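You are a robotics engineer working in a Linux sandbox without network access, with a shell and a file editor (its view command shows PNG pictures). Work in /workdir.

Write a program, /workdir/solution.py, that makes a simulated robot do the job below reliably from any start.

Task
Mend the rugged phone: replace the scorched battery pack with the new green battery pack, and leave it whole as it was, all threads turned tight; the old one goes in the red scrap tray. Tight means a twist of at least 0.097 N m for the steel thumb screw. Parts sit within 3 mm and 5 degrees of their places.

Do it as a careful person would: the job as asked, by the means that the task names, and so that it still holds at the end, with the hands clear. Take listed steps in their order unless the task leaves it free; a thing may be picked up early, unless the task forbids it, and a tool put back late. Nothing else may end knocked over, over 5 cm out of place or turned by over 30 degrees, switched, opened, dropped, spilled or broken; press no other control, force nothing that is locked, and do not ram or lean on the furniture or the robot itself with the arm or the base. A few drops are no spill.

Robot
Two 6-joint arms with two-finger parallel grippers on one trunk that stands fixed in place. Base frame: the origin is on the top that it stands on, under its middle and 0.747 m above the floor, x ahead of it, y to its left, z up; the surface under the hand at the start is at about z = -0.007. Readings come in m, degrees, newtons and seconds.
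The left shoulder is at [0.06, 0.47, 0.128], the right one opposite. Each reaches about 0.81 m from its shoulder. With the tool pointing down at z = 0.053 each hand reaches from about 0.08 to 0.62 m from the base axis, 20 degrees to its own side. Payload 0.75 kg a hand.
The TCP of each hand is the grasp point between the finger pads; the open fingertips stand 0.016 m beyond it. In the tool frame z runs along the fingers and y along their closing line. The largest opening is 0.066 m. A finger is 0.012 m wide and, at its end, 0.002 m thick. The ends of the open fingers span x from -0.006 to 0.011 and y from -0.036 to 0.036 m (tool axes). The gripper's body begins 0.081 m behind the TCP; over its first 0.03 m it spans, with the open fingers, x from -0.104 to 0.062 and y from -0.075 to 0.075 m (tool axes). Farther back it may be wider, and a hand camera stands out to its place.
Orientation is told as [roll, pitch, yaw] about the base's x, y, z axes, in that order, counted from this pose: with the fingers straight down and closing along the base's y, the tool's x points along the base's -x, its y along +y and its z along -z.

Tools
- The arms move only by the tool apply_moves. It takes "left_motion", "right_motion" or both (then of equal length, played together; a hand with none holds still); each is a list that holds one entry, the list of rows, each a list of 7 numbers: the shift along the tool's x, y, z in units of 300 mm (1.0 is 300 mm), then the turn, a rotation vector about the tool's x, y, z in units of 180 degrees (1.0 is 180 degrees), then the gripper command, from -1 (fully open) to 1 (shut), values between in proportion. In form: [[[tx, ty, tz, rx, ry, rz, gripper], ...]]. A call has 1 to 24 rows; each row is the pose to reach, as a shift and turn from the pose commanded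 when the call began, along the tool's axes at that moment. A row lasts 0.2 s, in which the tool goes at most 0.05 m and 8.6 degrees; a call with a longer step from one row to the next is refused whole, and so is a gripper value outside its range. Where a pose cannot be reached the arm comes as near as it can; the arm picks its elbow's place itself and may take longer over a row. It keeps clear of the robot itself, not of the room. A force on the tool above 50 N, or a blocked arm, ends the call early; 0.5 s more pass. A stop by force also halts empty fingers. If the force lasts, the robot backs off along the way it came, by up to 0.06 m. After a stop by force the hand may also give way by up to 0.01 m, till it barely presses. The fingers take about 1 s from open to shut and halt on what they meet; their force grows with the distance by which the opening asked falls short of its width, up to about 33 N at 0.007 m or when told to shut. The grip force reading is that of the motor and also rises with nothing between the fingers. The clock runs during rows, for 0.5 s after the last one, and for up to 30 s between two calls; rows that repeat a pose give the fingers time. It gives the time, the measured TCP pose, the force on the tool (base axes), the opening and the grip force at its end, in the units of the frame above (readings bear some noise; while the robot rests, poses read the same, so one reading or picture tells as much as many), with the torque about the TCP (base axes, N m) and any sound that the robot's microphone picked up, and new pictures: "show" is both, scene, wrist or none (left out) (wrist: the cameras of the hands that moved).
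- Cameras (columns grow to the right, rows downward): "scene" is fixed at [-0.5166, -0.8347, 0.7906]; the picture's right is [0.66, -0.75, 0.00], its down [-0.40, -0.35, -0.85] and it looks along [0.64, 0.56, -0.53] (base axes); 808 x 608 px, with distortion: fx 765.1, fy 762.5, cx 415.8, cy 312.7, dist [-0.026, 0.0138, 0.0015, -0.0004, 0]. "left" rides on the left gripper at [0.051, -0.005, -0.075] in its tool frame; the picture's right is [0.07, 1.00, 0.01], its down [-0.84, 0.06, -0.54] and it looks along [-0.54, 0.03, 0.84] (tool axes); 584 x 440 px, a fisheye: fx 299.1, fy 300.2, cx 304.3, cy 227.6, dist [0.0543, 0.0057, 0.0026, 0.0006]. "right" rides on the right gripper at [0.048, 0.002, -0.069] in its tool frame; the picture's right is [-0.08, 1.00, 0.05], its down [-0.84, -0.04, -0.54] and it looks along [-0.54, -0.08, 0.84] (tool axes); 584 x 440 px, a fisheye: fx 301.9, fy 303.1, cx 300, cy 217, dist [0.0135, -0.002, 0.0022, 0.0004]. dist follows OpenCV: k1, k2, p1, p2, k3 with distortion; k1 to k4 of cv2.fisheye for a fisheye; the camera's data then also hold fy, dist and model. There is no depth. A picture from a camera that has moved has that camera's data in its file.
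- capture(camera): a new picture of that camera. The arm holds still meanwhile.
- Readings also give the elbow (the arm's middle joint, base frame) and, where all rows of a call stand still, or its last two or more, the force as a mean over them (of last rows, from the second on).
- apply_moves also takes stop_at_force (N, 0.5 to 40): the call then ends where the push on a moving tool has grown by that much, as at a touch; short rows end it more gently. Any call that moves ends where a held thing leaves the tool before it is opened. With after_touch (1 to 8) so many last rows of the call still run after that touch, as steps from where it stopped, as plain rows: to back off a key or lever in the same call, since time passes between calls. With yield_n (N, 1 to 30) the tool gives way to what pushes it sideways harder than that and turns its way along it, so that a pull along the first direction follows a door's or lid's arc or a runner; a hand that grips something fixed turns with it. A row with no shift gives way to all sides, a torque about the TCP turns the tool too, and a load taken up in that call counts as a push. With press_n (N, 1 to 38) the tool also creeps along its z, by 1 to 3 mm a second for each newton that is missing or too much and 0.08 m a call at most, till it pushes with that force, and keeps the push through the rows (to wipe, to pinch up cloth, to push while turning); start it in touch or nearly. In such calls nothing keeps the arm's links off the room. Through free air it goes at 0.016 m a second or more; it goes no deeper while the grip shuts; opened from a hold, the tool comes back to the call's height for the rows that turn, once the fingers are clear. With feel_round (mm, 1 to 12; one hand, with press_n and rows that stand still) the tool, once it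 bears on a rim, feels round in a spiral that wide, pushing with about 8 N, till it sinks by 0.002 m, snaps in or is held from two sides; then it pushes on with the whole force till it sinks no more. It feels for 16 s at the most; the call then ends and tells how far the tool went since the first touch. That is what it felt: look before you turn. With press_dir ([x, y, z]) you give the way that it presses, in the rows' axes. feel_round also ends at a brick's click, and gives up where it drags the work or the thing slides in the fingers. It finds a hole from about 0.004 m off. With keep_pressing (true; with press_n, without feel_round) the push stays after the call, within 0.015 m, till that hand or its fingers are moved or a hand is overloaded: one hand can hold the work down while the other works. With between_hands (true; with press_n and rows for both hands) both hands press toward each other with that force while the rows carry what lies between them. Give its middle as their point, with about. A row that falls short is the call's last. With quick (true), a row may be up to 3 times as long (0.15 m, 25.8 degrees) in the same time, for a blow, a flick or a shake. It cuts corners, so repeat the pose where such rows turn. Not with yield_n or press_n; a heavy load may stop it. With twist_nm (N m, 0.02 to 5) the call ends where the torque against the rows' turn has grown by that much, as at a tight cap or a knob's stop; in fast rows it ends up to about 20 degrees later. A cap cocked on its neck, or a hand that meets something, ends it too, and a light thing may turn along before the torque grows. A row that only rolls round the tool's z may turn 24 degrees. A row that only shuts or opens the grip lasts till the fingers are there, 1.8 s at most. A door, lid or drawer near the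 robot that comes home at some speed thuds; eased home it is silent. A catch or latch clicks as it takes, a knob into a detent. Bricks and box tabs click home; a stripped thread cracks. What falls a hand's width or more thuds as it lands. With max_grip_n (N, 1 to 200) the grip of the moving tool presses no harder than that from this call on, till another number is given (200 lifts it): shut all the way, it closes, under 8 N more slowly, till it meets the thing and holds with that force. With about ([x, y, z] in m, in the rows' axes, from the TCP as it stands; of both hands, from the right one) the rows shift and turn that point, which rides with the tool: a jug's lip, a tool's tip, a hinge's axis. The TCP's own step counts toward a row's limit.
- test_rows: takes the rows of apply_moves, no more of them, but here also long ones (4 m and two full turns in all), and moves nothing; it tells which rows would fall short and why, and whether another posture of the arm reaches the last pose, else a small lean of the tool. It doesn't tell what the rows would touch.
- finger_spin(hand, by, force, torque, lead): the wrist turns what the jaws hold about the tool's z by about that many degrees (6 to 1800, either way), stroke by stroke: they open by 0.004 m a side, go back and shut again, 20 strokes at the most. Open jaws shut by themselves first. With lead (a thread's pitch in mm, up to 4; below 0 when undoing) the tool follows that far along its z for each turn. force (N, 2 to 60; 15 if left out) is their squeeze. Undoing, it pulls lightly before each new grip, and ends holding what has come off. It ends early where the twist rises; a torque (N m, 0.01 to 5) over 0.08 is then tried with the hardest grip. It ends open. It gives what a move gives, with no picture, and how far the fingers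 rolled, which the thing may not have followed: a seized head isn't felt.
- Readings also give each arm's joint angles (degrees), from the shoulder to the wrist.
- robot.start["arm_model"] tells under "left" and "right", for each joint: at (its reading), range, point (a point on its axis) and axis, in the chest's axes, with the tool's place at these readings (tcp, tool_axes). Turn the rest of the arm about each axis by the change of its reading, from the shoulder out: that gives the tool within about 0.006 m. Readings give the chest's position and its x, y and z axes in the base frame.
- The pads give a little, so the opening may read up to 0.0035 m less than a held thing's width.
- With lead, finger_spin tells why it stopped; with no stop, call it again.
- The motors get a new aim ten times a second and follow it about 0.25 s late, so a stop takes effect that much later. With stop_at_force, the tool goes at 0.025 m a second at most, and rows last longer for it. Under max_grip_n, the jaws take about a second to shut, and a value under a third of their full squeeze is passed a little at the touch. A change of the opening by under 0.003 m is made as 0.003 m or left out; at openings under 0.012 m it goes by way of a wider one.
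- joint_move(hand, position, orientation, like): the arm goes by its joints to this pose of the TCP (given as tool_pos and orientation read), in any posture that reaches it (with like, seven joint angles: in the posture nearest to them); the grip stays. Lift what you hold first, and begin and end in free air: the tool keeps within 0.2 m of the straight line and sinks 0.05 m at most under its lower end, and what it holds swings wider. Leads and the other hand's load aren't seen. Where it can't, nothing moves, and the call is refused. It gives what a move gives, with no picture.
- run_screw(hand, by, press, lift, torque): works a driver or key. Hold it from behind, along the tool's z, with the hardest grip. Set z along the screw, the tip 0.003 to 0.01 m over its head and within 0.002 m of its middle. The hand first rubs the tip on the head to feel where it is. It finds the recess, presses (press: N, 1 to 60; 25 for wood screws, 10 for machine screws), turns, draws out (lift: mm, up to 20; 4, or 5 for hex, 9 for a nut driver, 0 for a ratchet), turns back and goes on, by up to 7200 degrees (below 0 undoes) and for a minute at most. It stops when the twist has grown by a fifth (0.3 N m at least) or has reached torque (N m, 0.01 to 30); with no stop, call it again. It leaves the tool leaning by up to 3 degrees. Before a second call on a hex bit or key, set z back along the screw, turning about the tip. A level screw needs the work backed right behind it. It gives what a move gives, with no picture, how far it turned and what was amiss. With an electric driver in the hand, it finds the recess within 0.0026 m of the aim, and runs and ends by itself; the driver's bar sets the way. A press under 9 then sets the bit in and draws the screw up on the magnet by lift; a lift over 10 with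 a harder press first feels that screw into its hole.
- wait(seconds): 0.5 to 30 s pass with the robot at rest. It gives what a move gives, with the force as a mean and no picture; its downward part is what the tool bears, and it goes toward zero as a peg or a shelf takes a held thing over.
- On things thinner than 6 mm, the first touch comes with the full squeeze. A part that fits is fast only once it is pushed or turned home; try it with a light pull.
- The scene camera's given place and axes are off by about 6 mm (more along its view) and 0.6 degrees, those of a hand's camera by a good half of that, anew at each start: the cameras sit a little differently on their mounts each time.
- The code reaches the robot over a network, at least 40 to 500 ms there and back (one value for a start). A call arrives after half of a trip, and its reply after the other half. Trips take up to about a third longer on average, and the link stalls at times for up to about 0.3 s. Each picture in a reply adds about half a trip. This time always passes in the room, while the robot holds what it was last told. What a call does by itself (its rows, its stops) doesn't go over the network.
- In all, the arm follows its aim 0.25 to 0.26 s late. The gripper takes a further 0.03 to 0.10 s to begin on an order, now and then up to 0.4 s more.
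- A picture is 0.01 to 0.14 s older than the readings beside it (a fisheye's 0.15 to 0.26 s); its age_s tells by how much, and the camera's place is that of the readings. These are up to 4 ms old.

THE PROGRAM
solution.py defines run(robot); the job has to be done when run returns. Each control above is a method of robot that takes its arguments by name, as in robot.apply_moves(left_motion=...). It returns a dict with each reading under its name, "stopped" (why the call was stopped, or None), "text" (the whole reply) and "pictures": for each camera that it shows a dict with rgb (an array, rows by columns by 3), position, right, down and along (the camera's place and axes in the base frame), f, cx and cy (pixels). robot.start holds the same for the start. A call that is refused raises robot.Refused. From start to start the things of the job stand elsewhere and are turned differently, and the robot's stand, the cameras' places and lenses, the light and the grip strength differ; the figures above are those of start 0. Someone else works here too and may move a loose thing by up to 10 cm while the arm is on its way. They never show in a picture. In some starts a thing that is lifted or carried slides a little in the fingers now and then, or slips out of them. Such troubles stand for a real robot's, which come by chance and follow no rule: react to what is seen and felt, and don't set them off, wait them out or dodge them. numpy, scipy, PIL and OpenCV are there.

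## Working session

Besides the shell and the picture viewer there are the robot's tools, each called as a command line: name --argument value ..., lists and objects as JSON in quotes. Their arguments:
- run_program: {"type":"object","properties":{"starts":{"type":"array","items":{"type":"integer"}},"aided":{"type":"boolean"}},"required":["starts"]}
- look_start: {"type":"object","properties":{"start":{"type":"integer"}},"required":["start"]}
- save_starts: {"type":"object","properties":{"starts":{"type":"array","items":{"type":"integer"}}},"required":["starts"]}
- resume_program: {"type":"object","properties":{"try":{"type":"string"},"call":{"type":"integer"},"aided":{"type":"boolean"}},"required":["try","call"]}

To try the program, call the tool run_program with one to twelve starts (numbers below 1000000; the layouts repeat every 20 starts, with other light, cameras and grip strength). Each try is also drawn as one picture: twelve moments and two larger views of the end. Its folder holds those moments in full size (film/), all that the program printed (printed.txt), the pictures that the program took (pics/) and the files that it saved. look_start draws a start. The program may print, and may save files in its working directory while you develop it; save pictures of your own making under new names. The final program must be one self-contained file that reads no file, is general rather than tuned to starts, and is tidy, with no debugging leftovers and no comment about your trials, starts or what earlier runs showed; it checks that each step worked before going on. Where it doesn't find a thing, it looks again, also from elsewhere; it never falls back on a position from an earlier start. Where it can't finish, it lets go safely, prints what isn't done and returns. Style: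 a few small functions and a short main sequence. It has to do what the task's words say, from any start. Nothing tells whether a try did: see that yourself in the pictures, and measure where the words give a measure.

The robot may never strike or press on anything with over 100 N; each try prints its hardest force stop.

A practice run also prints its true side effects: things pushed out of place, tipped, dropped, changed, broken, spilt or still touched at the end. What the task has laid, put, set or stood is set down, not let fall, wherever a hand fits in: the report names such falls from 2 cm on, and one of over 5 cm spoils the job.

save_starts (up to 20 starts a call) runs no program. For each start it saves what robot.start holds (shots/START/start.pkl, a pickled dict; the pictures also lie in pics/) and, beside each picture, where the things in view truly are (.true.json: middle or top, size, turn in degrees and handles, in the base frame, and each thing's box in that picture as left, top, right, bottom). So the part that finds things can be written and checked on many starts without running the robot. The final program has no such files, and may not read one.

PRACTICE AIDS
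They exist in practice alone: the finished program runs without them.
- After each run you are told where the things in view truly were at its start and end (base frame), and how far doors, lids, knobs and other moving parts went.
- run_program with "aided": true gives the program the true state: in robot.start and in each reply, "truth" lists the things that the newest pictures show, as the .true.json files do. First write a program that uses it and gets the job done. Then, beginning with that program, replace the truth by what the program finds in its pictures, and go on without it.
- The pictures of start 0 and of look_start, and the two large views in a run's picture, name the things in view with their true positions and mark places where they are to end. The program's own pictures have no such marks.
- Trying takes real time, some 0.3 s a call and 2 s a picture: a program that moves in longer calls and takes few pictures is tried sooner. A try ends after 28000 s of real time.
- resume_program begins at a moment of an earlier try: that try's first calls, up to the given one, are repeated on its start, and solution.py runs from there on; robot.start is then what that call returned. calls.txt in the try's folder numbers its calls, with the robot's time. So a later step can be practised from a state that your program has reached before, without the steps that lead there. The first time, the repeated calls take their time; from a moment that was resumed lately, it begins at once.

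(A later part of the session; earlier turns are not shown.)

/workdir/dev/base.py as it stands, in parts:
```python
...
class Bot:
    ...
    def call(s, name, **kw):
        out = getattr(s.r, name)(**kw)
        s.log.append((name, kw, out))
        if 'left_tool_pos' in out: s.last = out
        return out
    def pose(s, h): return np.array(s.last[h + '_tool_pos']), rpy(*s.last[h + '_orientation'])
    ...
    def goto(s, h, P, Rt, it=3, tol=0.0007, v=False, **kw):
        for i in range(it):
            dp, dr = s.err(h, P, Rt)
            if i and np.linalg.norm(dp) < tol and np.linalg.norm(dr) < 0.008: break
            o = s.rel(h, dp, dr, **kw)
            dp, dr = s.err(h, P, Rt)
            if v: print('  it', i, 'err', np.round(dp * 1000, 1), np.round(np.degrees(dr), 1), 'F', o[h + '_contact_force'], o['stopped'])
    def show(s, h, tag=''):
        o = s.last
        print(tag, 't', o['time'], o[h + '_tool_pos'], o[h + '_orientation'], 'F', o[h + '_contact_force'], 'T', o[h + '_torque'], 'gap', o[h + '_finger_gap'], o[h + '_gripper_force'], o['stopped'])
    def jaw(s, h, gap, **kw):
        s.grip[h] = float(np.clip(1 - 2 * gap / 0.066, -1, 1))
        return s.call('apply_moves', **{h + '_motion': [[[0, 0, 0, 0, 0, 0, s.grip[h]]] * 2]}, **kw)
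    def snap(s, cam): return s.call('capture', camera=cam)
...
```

View /tmp/m.png

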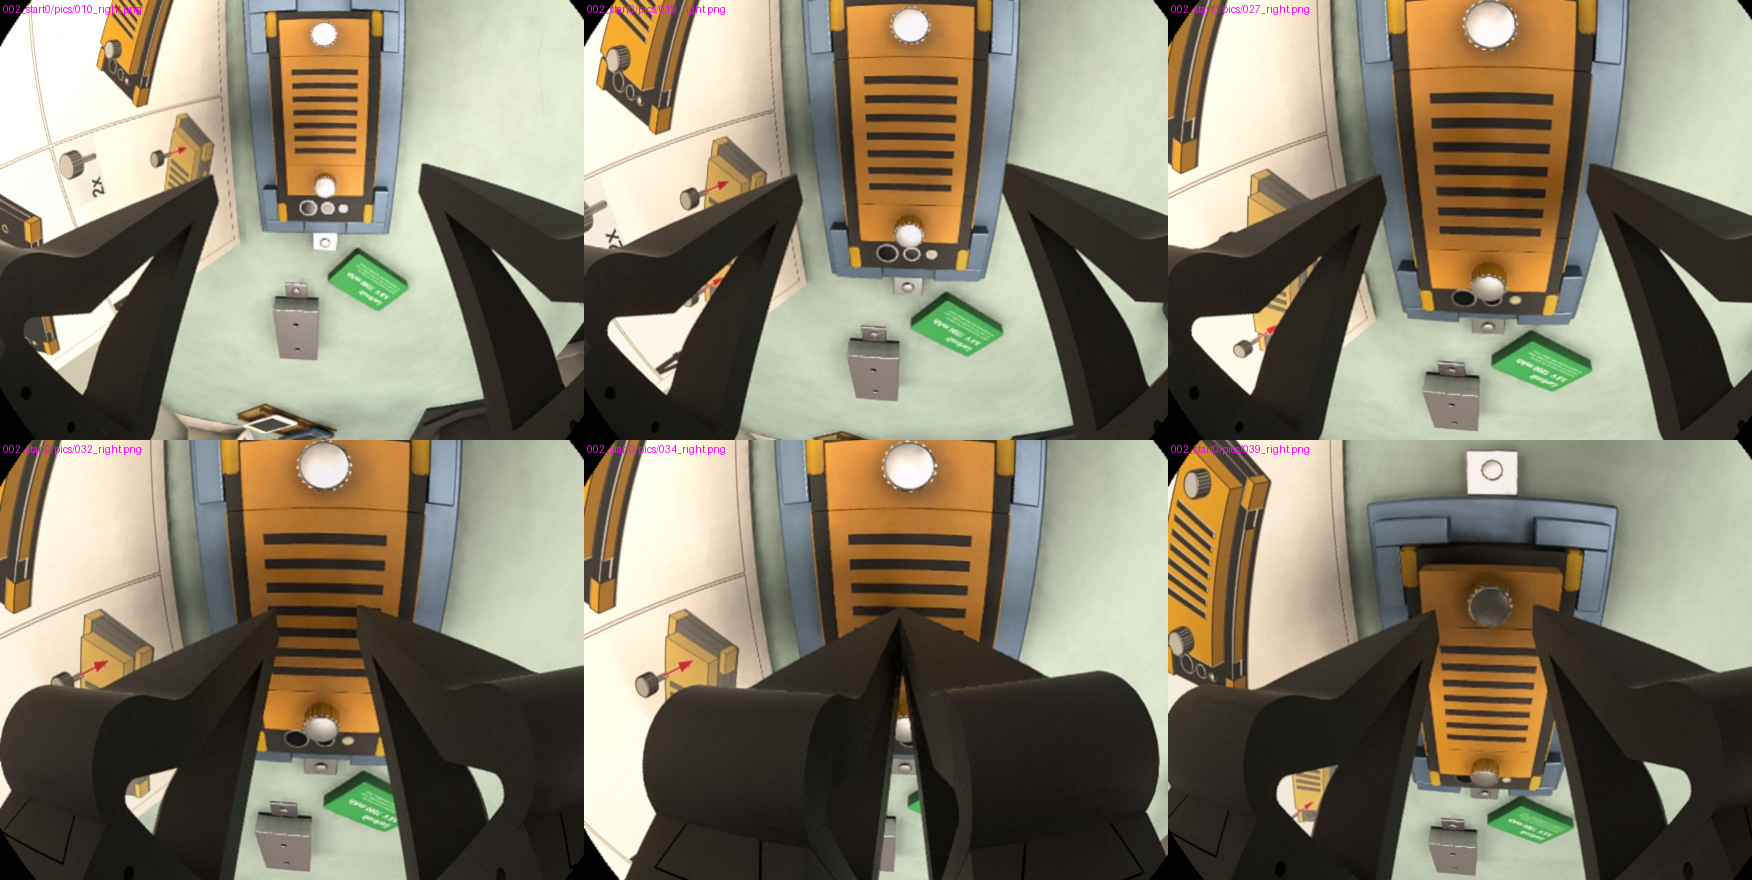

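```bash
cd /workdir; cat > dev/vis.py <<'EOF'
import numpy as np, cv2, pickle
from scipy.spatial.transform import Rotation as Rot
from scipy.ndimage import map_coordinates
np.set_printoptions(precision=4, suppress=True, linewidth=200)
def T(R=np.eye(3), p=(0,0,0)):
    M=np.eye(4); M[:3,:3]=R; M[:3,3]=p; return M
inv=np.linalg.inv
def ap(M,P): return np.asarray(P)@M[:3,:3].T+M[:3,3]
def Rz(d): return Rot.from_euler('z',d,degrees=True).as_matrix()
def campose(p):
    R=np.array([p['right'],p['down'],p['along']]).T
    u,_,v=np.linalg.svd(R); return T(u@v,p['position'])
def proj(p,P):
    P=np.asarray(P,float); x,y,z=P[...,0],P[...,1],P[...,2]; k=p['dist']
    if p['model']=='fisheye':
        r=np.hypot(x,y)+1e-12; t=np.arctan2(r,z); t2=t*t
        s=t*(1+t2*(k[0]+t2*(k[1]+t2*(k[2]+t2*k[3]))))/r; u,v=x*s,y*s
    else:
        x,y=x/z,y/z; r2=x*x+y*y; s=1+r2*(k[0]+r2*(k[1]+r2*k[4]))
        u=x*s+2*k[2]*x*y+k[3]*(r2+2*x*x); v=y*s+k[2]*(r2+2*y*y)+2*k[3]*x*y
    return np.stack([p['f']*u+p['cx'],p['fy']*v+p['cy']],-1)
def rays(p,uv):
    uv=np.asarray(uv,float); x=(uv[...,0]-p['cx'])/p['f']; y=(uv[...,1]-p['cy'])/p['fy']; k=p['dist']
    r=np.hypot(x,y)+1e-12; t=r.copy()
    for _ in range(12):
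        t2=t*t; t=r/(1+t2*(k[0]+t2*(k[1]+t2*(k[2]+t2*k[3]))))
    return np.stack([x/r*np.sin(t),y/r*np.sin(t),np.cos(t)],-1)
def ortho(p,C_O,hx,hy,res,z=0,img=None):
    xs=np.arange(-hx,hx,res); ys=np.arange(hy,-hy,-res)
    X,Y=np.meshgrid(xs,ys); uv=proj(p,ap(C_O,np.stack([X,Y,np.full_like(X,z)],-1))).astype(np.float32)
    return cv2.remap(p['rgb'] if img is None else img,uv[...,0],uv[...,1],cv2.INTER_CUBIC)
def onplane(p,C_O,uv,z=0):
    O=inv(C_O); d=rays(p,uv)@O[:3,:3].T
    return O[:3,3]+d*((z-O[2,3])/d[...,2])[...,None]
def load(run): return pickle.load(open(f'/workdir/runs/{run}/log.pkl','rb'))
def shots(log,cam):
    last=None
    for i,(n,kw,o) in enumerate(log):
        if 'left_tool_pos' in o: last=o
        if cam in (o.get('pictures') or {}): yield i,o['pictures'][cam],last
def save(f,img): cv2.imwrite(f,img[...,::-1] if img.ndim==3 else img)
DOWN = np.diag([-1.0, 1.0, -1.0])
def rpy(r, p, y): return Rot.from_euler('xyz', [r, p, y], degrees=True).as_matrix() @ DOWN
def toolpose(o,h): return T(rpy(*o[h+'_orientation']),o[h+'_tool_pos'])
EOF
cat > /tmp/a.py <<'EOF'
import sys; sys.path.insert(0,'/workdir/dev')
from vis import *
log=load('002_start0')
W_O=T(Rz(85),[0.3265,-0.1735,0.025])
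ims=[]
for i,p,o in list(shots(log,'right'))[1:4]:
    print(inv(toolpose(o,'right'))@campose(p))
    im=ortho(p,inv(campose(p))@W_O,0.11,0.05,0.0002)
    for x in range(-100,101,10): cv2.line(im,(550+x*5,0),(550+x*5,10 if x%50 else 30),(255,0,255))
    cv2.rectangle(im,(550-310,250-140),(550+310,250+140),(0,255,255))
    ims.append(im)
save('/tmp/m.png',np.vstack(ims))
EOF
python3 /tmp/a.py
```

```text
[[-0.0797 -0.8408 -0.5354  0.0482]
 [ 0.9956 -0.0411 -0.0837  0.0025]
 [ 0.0484 -0.5397  0.8404 -0.0669]
 [ 0.      0.      0.      1.    ]]
[[-0.0799 -0.8406 -0.5358  0.0481]
 [ 0.9957 -0.0417 -0.083   0.0026]
 [ 0.0475 -0.5401  0.8402 -0.0669]
 [ 0.      0.      0.      1.    ]]
[[-0.0799 -0.841  -0.5351  0.048 ]
 [ 0.9957 -0.0416 -0.0834  0.0025]
 [ 0.0479 -0.5394  0.8407 -0.067 ]
 [ 0.      0.      0.      1.    ]]
```

View /tmp/m.png

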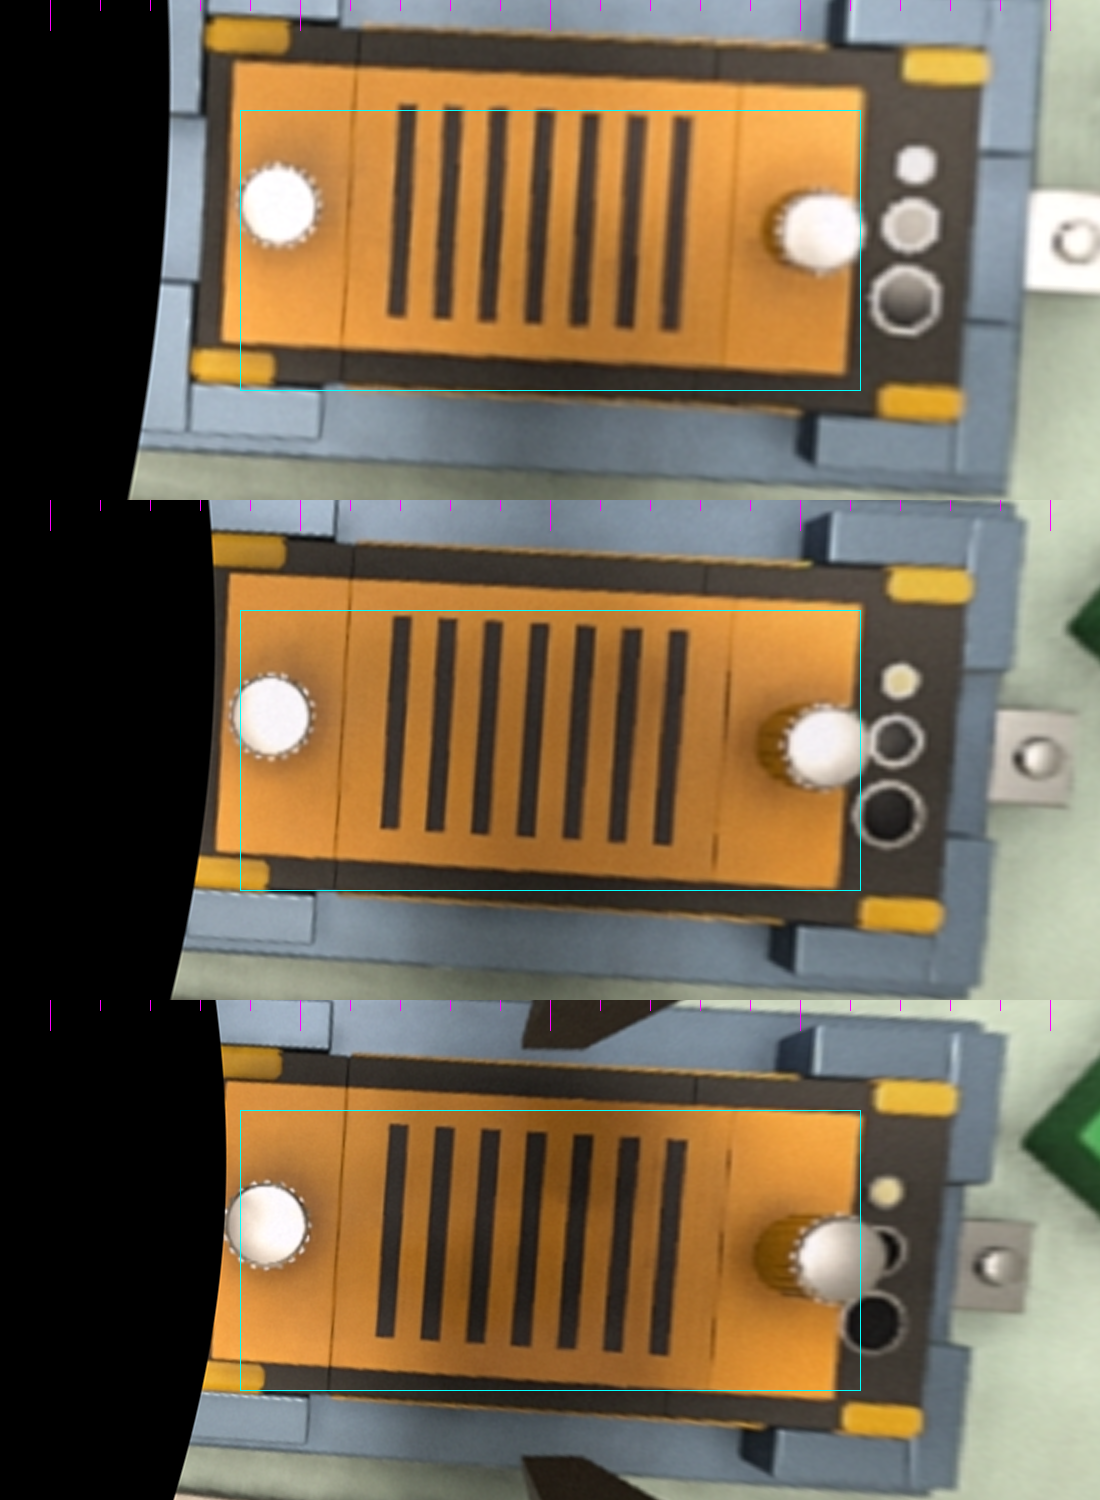

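```bash
cd /workdir; cat >> dev/vis.py <<'EOF'
from scipy.ndimage import gaussian_filter1d
from scipy.optimize import least_squares
def seg(a,b,n,step=0.002,trim=0.001):
    a,b=np.array(a,float),np.array(b,float); L=np.linalg.norm(b-a); t=(b-a)/L
    k=max(1,int((L-2*trim)/step)+1)
    s=np.linspace(trim,L-trim,k) if k>1 else np.array([L/2])
    return np.hstack([a+s[:,None]*t,np.tile(t,(k,1)),np.tile(n,(k,1))])
def rect(cx,cy,z,hx,hy,sign,**k):
    # normal points to the darker side
    return np.vstack([seg((cx-hx,cy+s*hy,z),(cx+hx,cy+s*hy,z),(0,s*sign,0),**k) for s in (-1,1)]+[seg((cx+s*hx,cy-hy,z),(cx+s*hx,cy+hy,z),(s*sign,0,0),**k) for s in (-1,1)])
def twist(v): return T(Rot.from_rotvec(v[3:6]).as_matrix(),v[:3])
def search(p,feat,C_O,E,w,ok=None,thr=4):
    uv=proj(p,ap(C_O,E[:,:3])); t=proj(p,ap(C_O,E[:,:3]+1e-4*E[:,3:6]))-uv
    n=np.stack([-t[:,1],t[:,0]],1); n/=np.linalg.norm(n,axis=1)[:,None]
    n*=np.sign(np.sum(n*(proj(p,ap(C_O,E[:,:3]+1e-4*E[:,6:9]))-uv),1))[:,None]
    s=np.arange(-w-2,w+2.01,0.5); q=uv[:,None]+s[None,:,None]*n[:,None]
    pr=map_coordinates(feat,[q[...,1],q[...,0]],order=1,mode='nearest')
    g=-2*gaussian_filter1d(pr,1.6,axis=1,order=1)
    k=np.argmax((g*np.exp(-0.5*(s/w)**2))[:,4:-4],1)+4; i=np.arange(len(E))
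    k=k+np.argmax(np.stack([g[i,k+d] for d in (-2,-1,0,1,2)],1),1)-2
    a,b,c=g[i,k-1],g[i,k],g[i,k+1]
    d=s[k]+0.5*np.clip(0.5*(a-c)/(a-2*b+c-1e-9),-1,1)
    hit=uv+d[:,None]*n; H,W=feat.shape
    good=(b>thr)&(hit[:,0]>3)&(hit[:,0]<W-4)&(hit[:,1]>3)&(hit[:,1]<H-4)
    if ok is not None: good&=map_coordinates(ok,[hit[:,1],hit[:,0]],order=0)>0
    return hit,n,good
def cover_edges(q=(0.00938,0.00185,0.0219,0.064,0.029)):
    E=[rect(0,0,0,0.064,0.029,1)]; E[0][:,0]*=q[3]/0.064; E[0][:,1]*=q[4]/0.029
    for k in range(-3,4):
        e=rect(0,0,0,0.00185,0.0219,-1); e[:,0]=e[:,0]*q[1]/0.00185+k*q[0]; e[:,1]*=q[2]/0.0219; E.append(e)
    return np.vstack(E)
def fit(p,feat,C_O,E,ws=(6,4,2,2),ok=None):
    for w in ws:
        hit,n,g=search(p,feat,C_O,E,w,ok)
        f=lambda v: np.sum((proj(p,ap(C_O@twist(v),E[g,:3]))-hit[g])*n[g],1)
        r=least_squares(f,np.zeros(6),loss='cauchy',f_scale=w/5,x_scale=[.001]*3+[.01]*3); C_O=C_O@twist(r.x)
    return C_O,hit,n,g,r.fun
def fmt(M): return f"{np.round(M[:3,3]*1000,1)} {np.round(Rot.from_matrix(M[:3,:3]).as_euler('xyz',degrees=True),2)}"
EOF
cat > /tmp/a.py <<'EOF'
import sys; sys.path.insert(0,'/workdir/dev')
from vis import *
log=load('002_start0')
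S=0.97
for k,(i,p,o) in enumerate(shots(log,'right')):
    print(i,o['right_finger_gap'],(inv(toolpose(o,'right'))@campose(p))[:3,3])
    if k==0: continue
    off={1:(-0.001,0.0065),2:(-0.003,0.004)}.get(k,(-0.004,0.002))
    W_O=T(Rz(85),[0.3265,-0.1735,0.025])@T(Rz(-3),[*off,0])
    feat=p['rgb'][...,0].astype(float)
    E=cover_edges(); E[:,:3]*=S
    C_O,hit,n,g,res=fit(p,feat,inv(campose(p))@W_O,E)
    print('  ',fmt(campose(p)@C_O),g.sum(),np.median(abs(res)))
    def f(v):
        e=cover_edges((*v[6:10],0.029)); return np.sum((proj(p,ap(C_O@twist(v),S*e[g,:3]))-hit[g])*n[g],1)
    r=least_squares(f,np.r_[np.zeros(6),0.00938,0.00185,0.0219,0.064],loss='cauchy',f_scale=.3,x_scale=[.001]*3+[.01]*3+[.001]*4)
    print('  ',fmt(campose(p)@C_O@twist(r.x)),r.x[6:]*1000,np.median(abs(r.fun)))
EOF
python3 /tmp/a.py
```

```text
0 0.0661 [ 0.0484  0.003  -0.0671]
9 0.0661 [ 0.0482  0.0025 -0.0669]
   [ 319.7 -175.4   25.9] [ 2.03 -1.26 82.18] 494 0.11266224146474452
   [ 319.7 -175.5   26.1] [ 2.07 -1.4  82.17] [ 9.3275  1.9061 21.928  63.9813] 0.0903246896878985
16 0.0661 [ 0.0481  0.0026 -0.0669]
   [ 322.3 -176.8   25.4] [ 2.44 -1.3  81.78] 494 0.14462076476088237
   [ 322.2 -176.8   25.4] [ 2.41 -1.39 81.78] [ 9.3528  1.9334 22.0342 64.0695] 0.09833082875714362
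23 0.0661 [ 0.048   0.0025 -0.067 ]
   [ 324.  -177.7   25.3] [ 2.28 -1.4  81.54] 464 0.2711696185892878
   [ 324.  -177.7   25.3] [ 2.31 -1.46 81.54] [ 9.3616  1.9916 22.0788 63.8703] 0.10170191975847594
26 0.0449 [ 0.0482  0.0025 -0.0669]
   [ 324.1 -177.7   25.3] [ 2.25 -1.46 81.54] 457 0.29084557410708517
   [ 324.1 -177.7   25.3] [ 2.21 -1.53 81.54] [ 9.3635  1.9907 22.0715 63.8639] 0.10445794080229469
28 0.0249 [ 0.0481  0.0026 -0.067 ]
   [ 324.  -177.7   25.3] [ 2.23 -1.42 81.53] 399 0.2958160856259584
   [ 324.  -177.8   25.4] [ 2.32 -1.62 81.54] [ 9.3466  1.9779 22.0929 63.7093] 0.13936261748241438
30 0.0 [ 0.0484  0.0027 -0.067 ]
   [ 323.8 -177.9   25.4] [ 2.08 -1.56 81.54] 266 0.2874178621392325
   [ 323.9 -177.9   25.5] [ 2.42 -1.67 81.54] [ 9.3443  1.9832 22.0792 63.6495] 0.10838243714747042
34 0.0299 [ 0.0483  0.0028 -0.0668]
   [ 326.4 -177.9   26.5] [ 2.2  -1.36 81.54] 460 0.2177210542099288
   [ 326.4 -177.8   26.3] [ 2.21 -1.29 81.55] [ 9.3784  2.0133 22.0243 64.2989] 0.14667137239101447
```

```bash
cd /workdir; cat > /tmp/a.py <<'EOF'
import sys; sys.path.insert(0,'/workdir/dev')
from vis import *
ims=[]
for s,h in [(0,'left'),(1,'right'),(3,'right'),(16,'right')]:
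    o=pickle.load(open(f'shots/{s}/start.pkl','rb')); p=o['pictures'][h]
    C_T=inv(campose(p))@toolpose(o,h); print(fmt(inv(C_T)))
    Z=4; c=proj(p,ap(C_T,[0,0,0.0])).astype(int); x0,y0=c[0]-180,c[1]-50
    im=(255*(p['rgb']/255.)**0.5).astype(np.uint8)[y0:y0+100,x0:x0+360]
    im=cv2.resize(im,None,fx=Z,fy=Z,interpolation=cv2.INTER_CUBIC)
    for y in (-.033,.033):
        for x,z,col in [(-.006,.016,(255,0,0)),(0,.016,(0,255,0)),(.006,.016,(0,0,255)),(0,0,(255,255,0))]:
            u=(proj(p,ap(C_T,[x,y,z]))-[x0,y0]+.5)*Z-.5
            cv2.circle(im,tuple(u.round().astype(int)),3,col,-1)
    ims.append(im)
save('/tmp/m.png',np.vstack(ims))
EOF
python3 /tmp/a.py
```

```text
[ 50.7  -4.6 -74.6] [-32.89  -0.52  86.34]
[ 49.4   7.3 -69.9] [-37.79  -2.53  94.15]
[ 53.4  -2.1 -72.3] [-31.9   -0.16  87.83]
[ 47.6  -2.9 -69.6] [-36.81   1.84  94.25]
```

View /tmp/m.png

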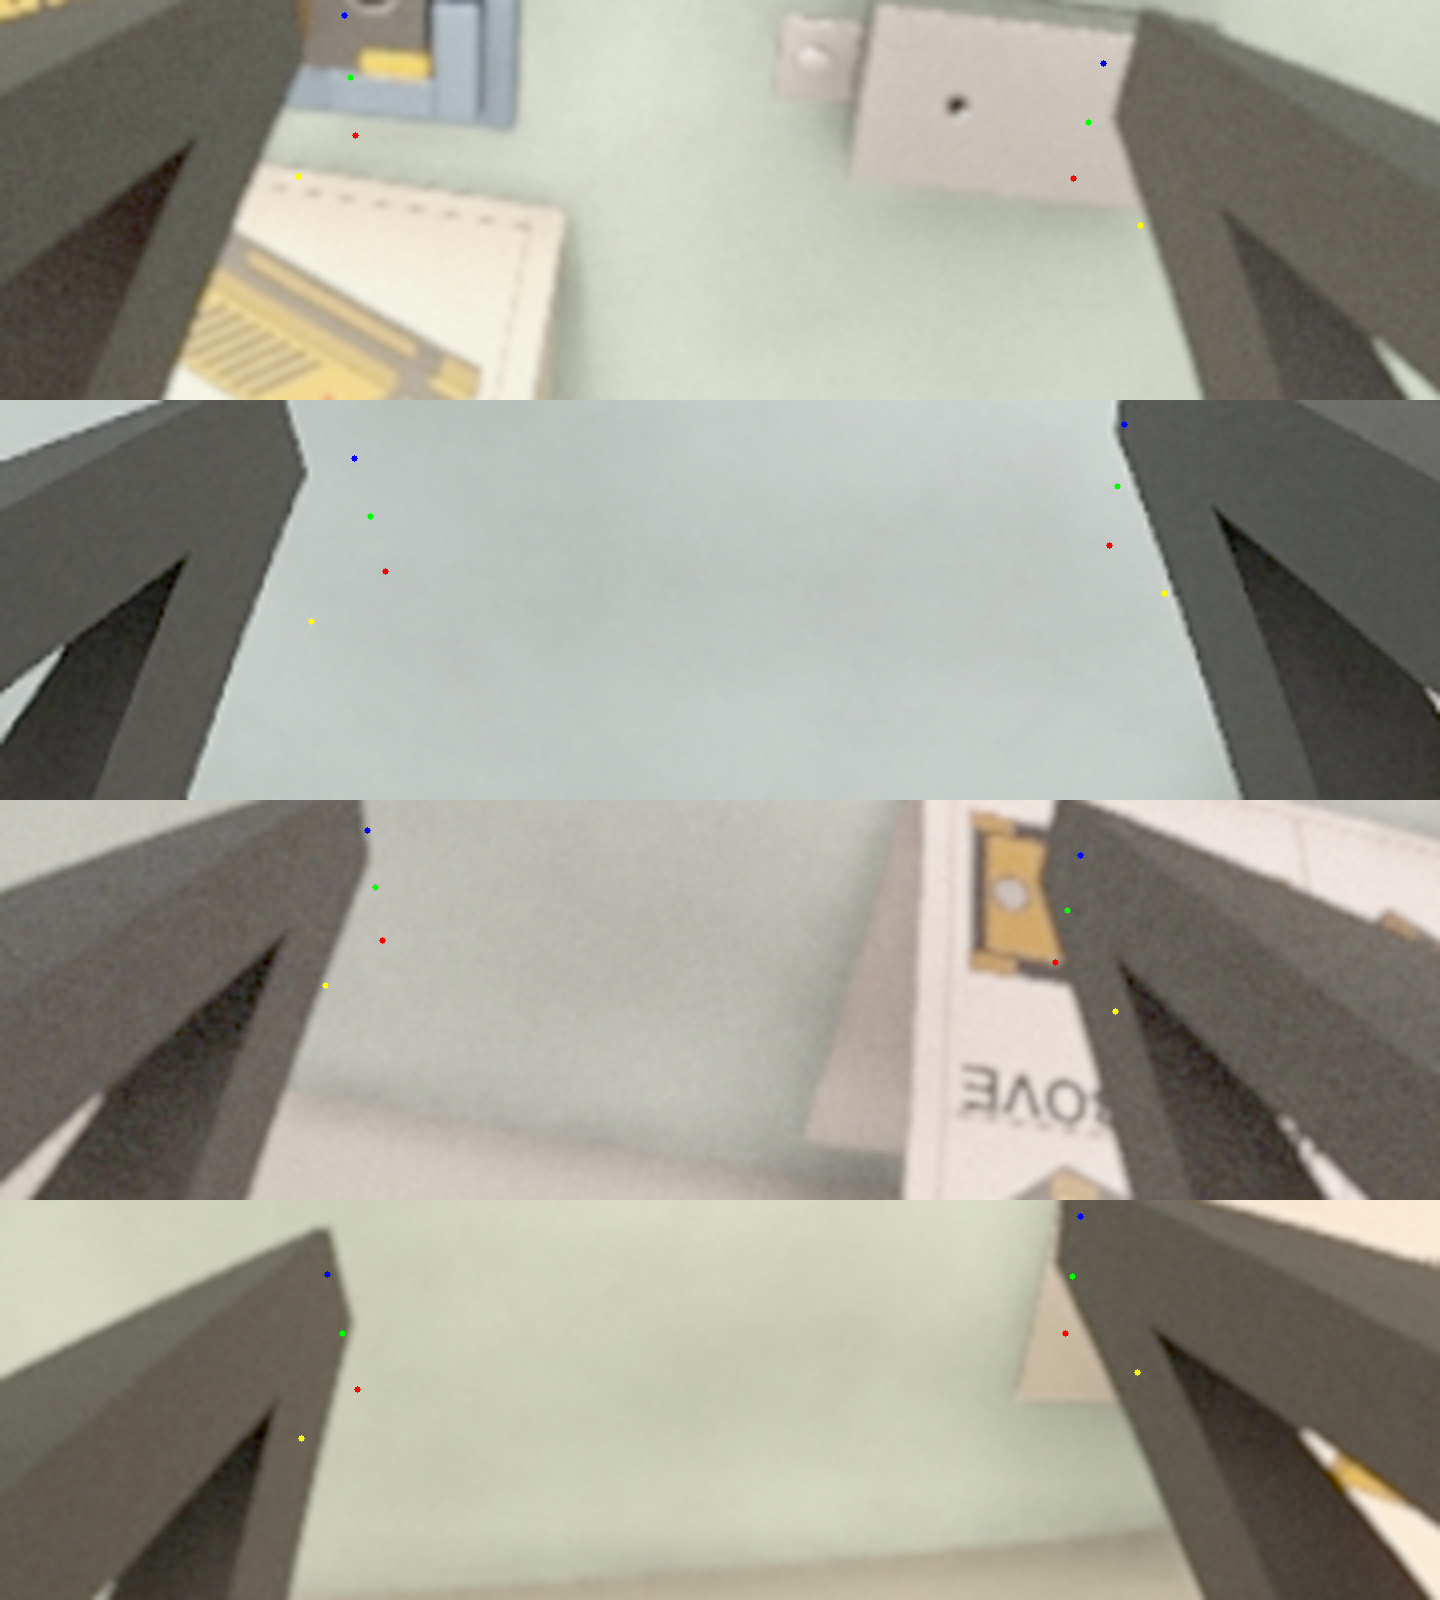

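```bash
cd /workdir; cat > /tmp/a.py <<'EOF'
import sys; sys.path.insert(0,'/workdir/dev')
from vis import *
acc=[];
xs=np.arange(-0.04,0.04,0.0002); zs=np.arange(-0.06,0.04,0.0002); X,Z=np.meshgrid(xs,zs)
for s in range(20):
  for h in ('left','right'):
    o=pickle.load(open(f'shots/{s}/start.pkl','rb')); p=o['pictures'][h]
    C_T=inv(campose(p))@toolpose(o,h)
    for y in (-.033,.033):
        uv=proj(p,ap(C_T,np.stack([X,X*0+y,Z],-1))).astype(np.float32)
        acc.append(cv2.remap((255*(p['rgb']/255.)**0.6).astype(np.uint8),uv[...,0],uv[...,1],cv2.INTER_LINEAR))
ims=[np.mean(acc,0).astype(np.uint8),acc[14],acc[15]]
for im in ims:
    for v in range(0,500,50):
        cv2.line(im,(v,0),(v,500),(255,0,0) if v==200 else (0,200,255)); cv2.line(im,(0,v),(500,v),(255,0,0) if v==300 else (0,200,255))
save('/tmp/m.png',np.hstack(ims))
EOF
python3 /tmp/a.py
```

```text
(no output)
```

View /tmp/m.png

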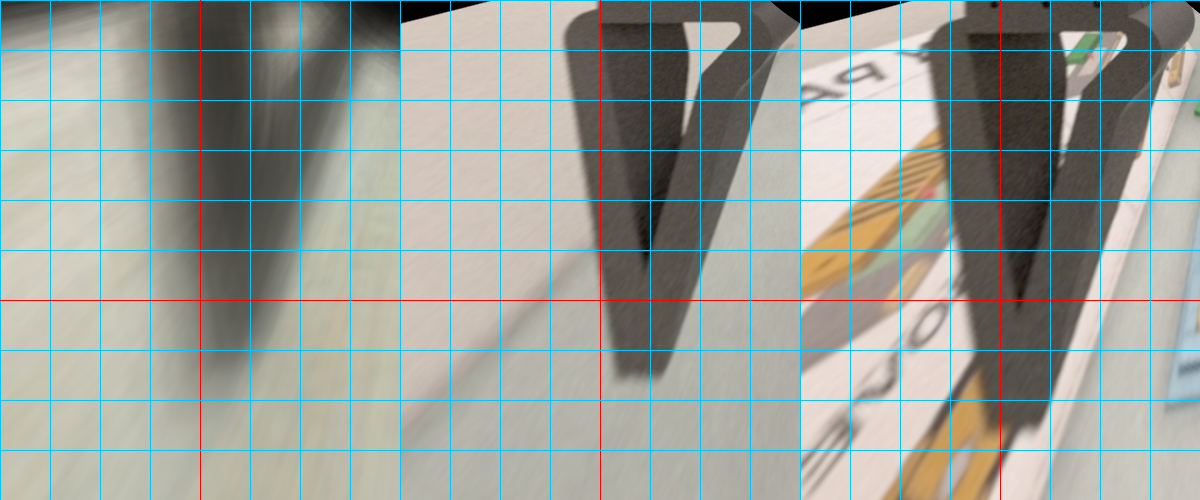

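```bash
cd /workdir; cat >> dev/base.py <<'EOF'
def T(R=np.eye(3), p=(0,0,0)):
    M=np.eye(4); M[:3,:3]=R; M[:3,3]=p; return M
inv=np.linalg.inv
J=[0,1,3,4,5,6]
class Kin:
    def __init__(s, start, h):
        m=start['arm_model'][h]
        s.chest=T(np.array(start['chest axes']).T,start['chest position'])
        s.q0=np.radians(m['at'])[J]; s.pt=np.array(m['point'])[J]; s.ax=np.array(m['axis'])[J]
        s.ax/=np.linalg.norm(s.ax,axis=1)[:,None]
        s.T0=T(Rot.from_matrix(np.array(m['tool_axes']).T).as_matrix(),m['tcp'])
    def fk(s,q):
        M=s.chest
        for R,p in zip(Rot.from_rotvec(s.ax*(q-s.q0)[:,None]).as_matrix(),s.pt): M=M@T(R,p-R@p)
        return M@s.T0
    def ik(s,M,q):
        q=q.copy()
        for _ in range(8):
            A=s.fk(q); e=vec(inv(A)@M)
            Jm=np.array([vec(inv(A)@s.fk(q+1e-5*d))/1e-5 for d in np.eye(6)]).T
            q+=np.linalg.solve(Jm,e)
            if abs(e).max()<1e-6: break
        return q
def vec(M): return np.r_[M[:3,3],Rot.from_matrix(M[:3,:3]).as_rotvec()]
def qread(b,k,h):
    p,R=b.pose(h); return k.ik(T(R,p),np.radians(b.last[h+'_joint angles'])[J])
def jrows(b,k,h,dqs,**kw):
    q=qread(b,k,h); A=inv(k.fk(q))
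    rows=[[*map(float,vec(A@k.fk(q+np.radians(d)))/([.3]*3+[np.pi]*3)),b.grip[h]] for d in dqs]
    return b.call('apply_moves',**{h+'_motion':[rows]},**kw)
def truth(b,name): return [t for t in b.log[0][2]['truth'] if name in t['name'] and 'centre' in t]
EOF
cat > dev/e2.py <<'EOF'
def main(b):
    c=truth(b,'cover')[0]; C=np.array(c['centre']); 
    h='right' if C[1]<0 else 'left'; sg=1 if h=='right' else -1
    o='left' if h=='right' else 'right'
    k=Kin(b.r.start,h)
    b.goto(o,[0.22,sg*0.3,0.25],rpy(0,0,-sg*40),it=1)
    b.goto(h,[0.17,-sg*0.15,0.2],rpy(0,0,sg*80),it=1)
    for hh in (h,o):
        for g in (0.045,0.025,0.013,0.066):
            b.jaw(hh,g); b.snap(hh)
    yaw=c['yaw']+(180 if sg>0 else 0)
    P=C+[0,0,0.09]
    b.goto(h,P,rpy(0,0,yaw),it=1)
    q=qread(b,k,h)
    for d in (2,-4,4,-4,4,-2):
        jrows(b,k,h,[np.ones(6)*d*f for f in (.25,.5,.75,1,1,1)]); q1=qread(b,k,h); print(d,np.round(np.degrees(q1-q),2),b.last[h+'_contact_force']); q=q1
        b.snap(h)
    b.call('wait',seconds=3);  q1=qread(b,k,h); print('wait',np.round(np.degrees(q1-q),2)); q=q1
    for name,rep,amp in (('fast',1,1.0),('slow',2,1.0),('slow',2,0.6)):
        for d in (1,-1):
            jrows(b,k,h,[np.ones(6)*d*f for f in (1,2,2,1,0,0)])
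            qa=qread(b,k,h)
            n=22//rep
            jrows(b,k,h,[np.ones(6)*amp*(1-i/n)*(-1)**i for i in range(n) for _ in range(rep)]+[np.zeros(6)]*2)
            print(name,amp,d,np.round(np.degrees(qa-q),2),np.round(np.degrees(qread(b,k,h)-q),2),b.last[h+'_tool_pos'],b.last[h+'_contact_force'])
            b.snap(h)
    b.goto(h,C+[0,0,0.14],rpy(0,0,yaw),it=1); b.snap(h)
    for d in (40,40,40,-140,20):
        jrows(b,k,h,[np.array([0,0,0,0,0,-d*f]) for f in np.linspace(0,1,20)[1:]]); b.snap(h)
    for dp,r in [((0,0,.05),(0,0)),((0,0,.22),(0,0)),((-.06,0,.12),(0,0)),((-.06,-sg*.1,.12),(0,0)),((0,-sg*.12,.06),(0,0)),((0,-sg*.05,.05),(0,0)),((0,sg*.04,.15),(0,0)),((0,0,.1),(sg*15,0)),((0,0,.1),(-sg*10,0)),((0,0,.1),(0,-15)),((0,0,.1),(0,0))]:
        b.goto(h,C+dp,rpy(*r,0)@DOWN@rpy(0,0,yaw),it=1); b.snap(h); b.show(h)
EOF
cat dev/base.py dev/e2.py > solution.py
```

```text
(no output)
```

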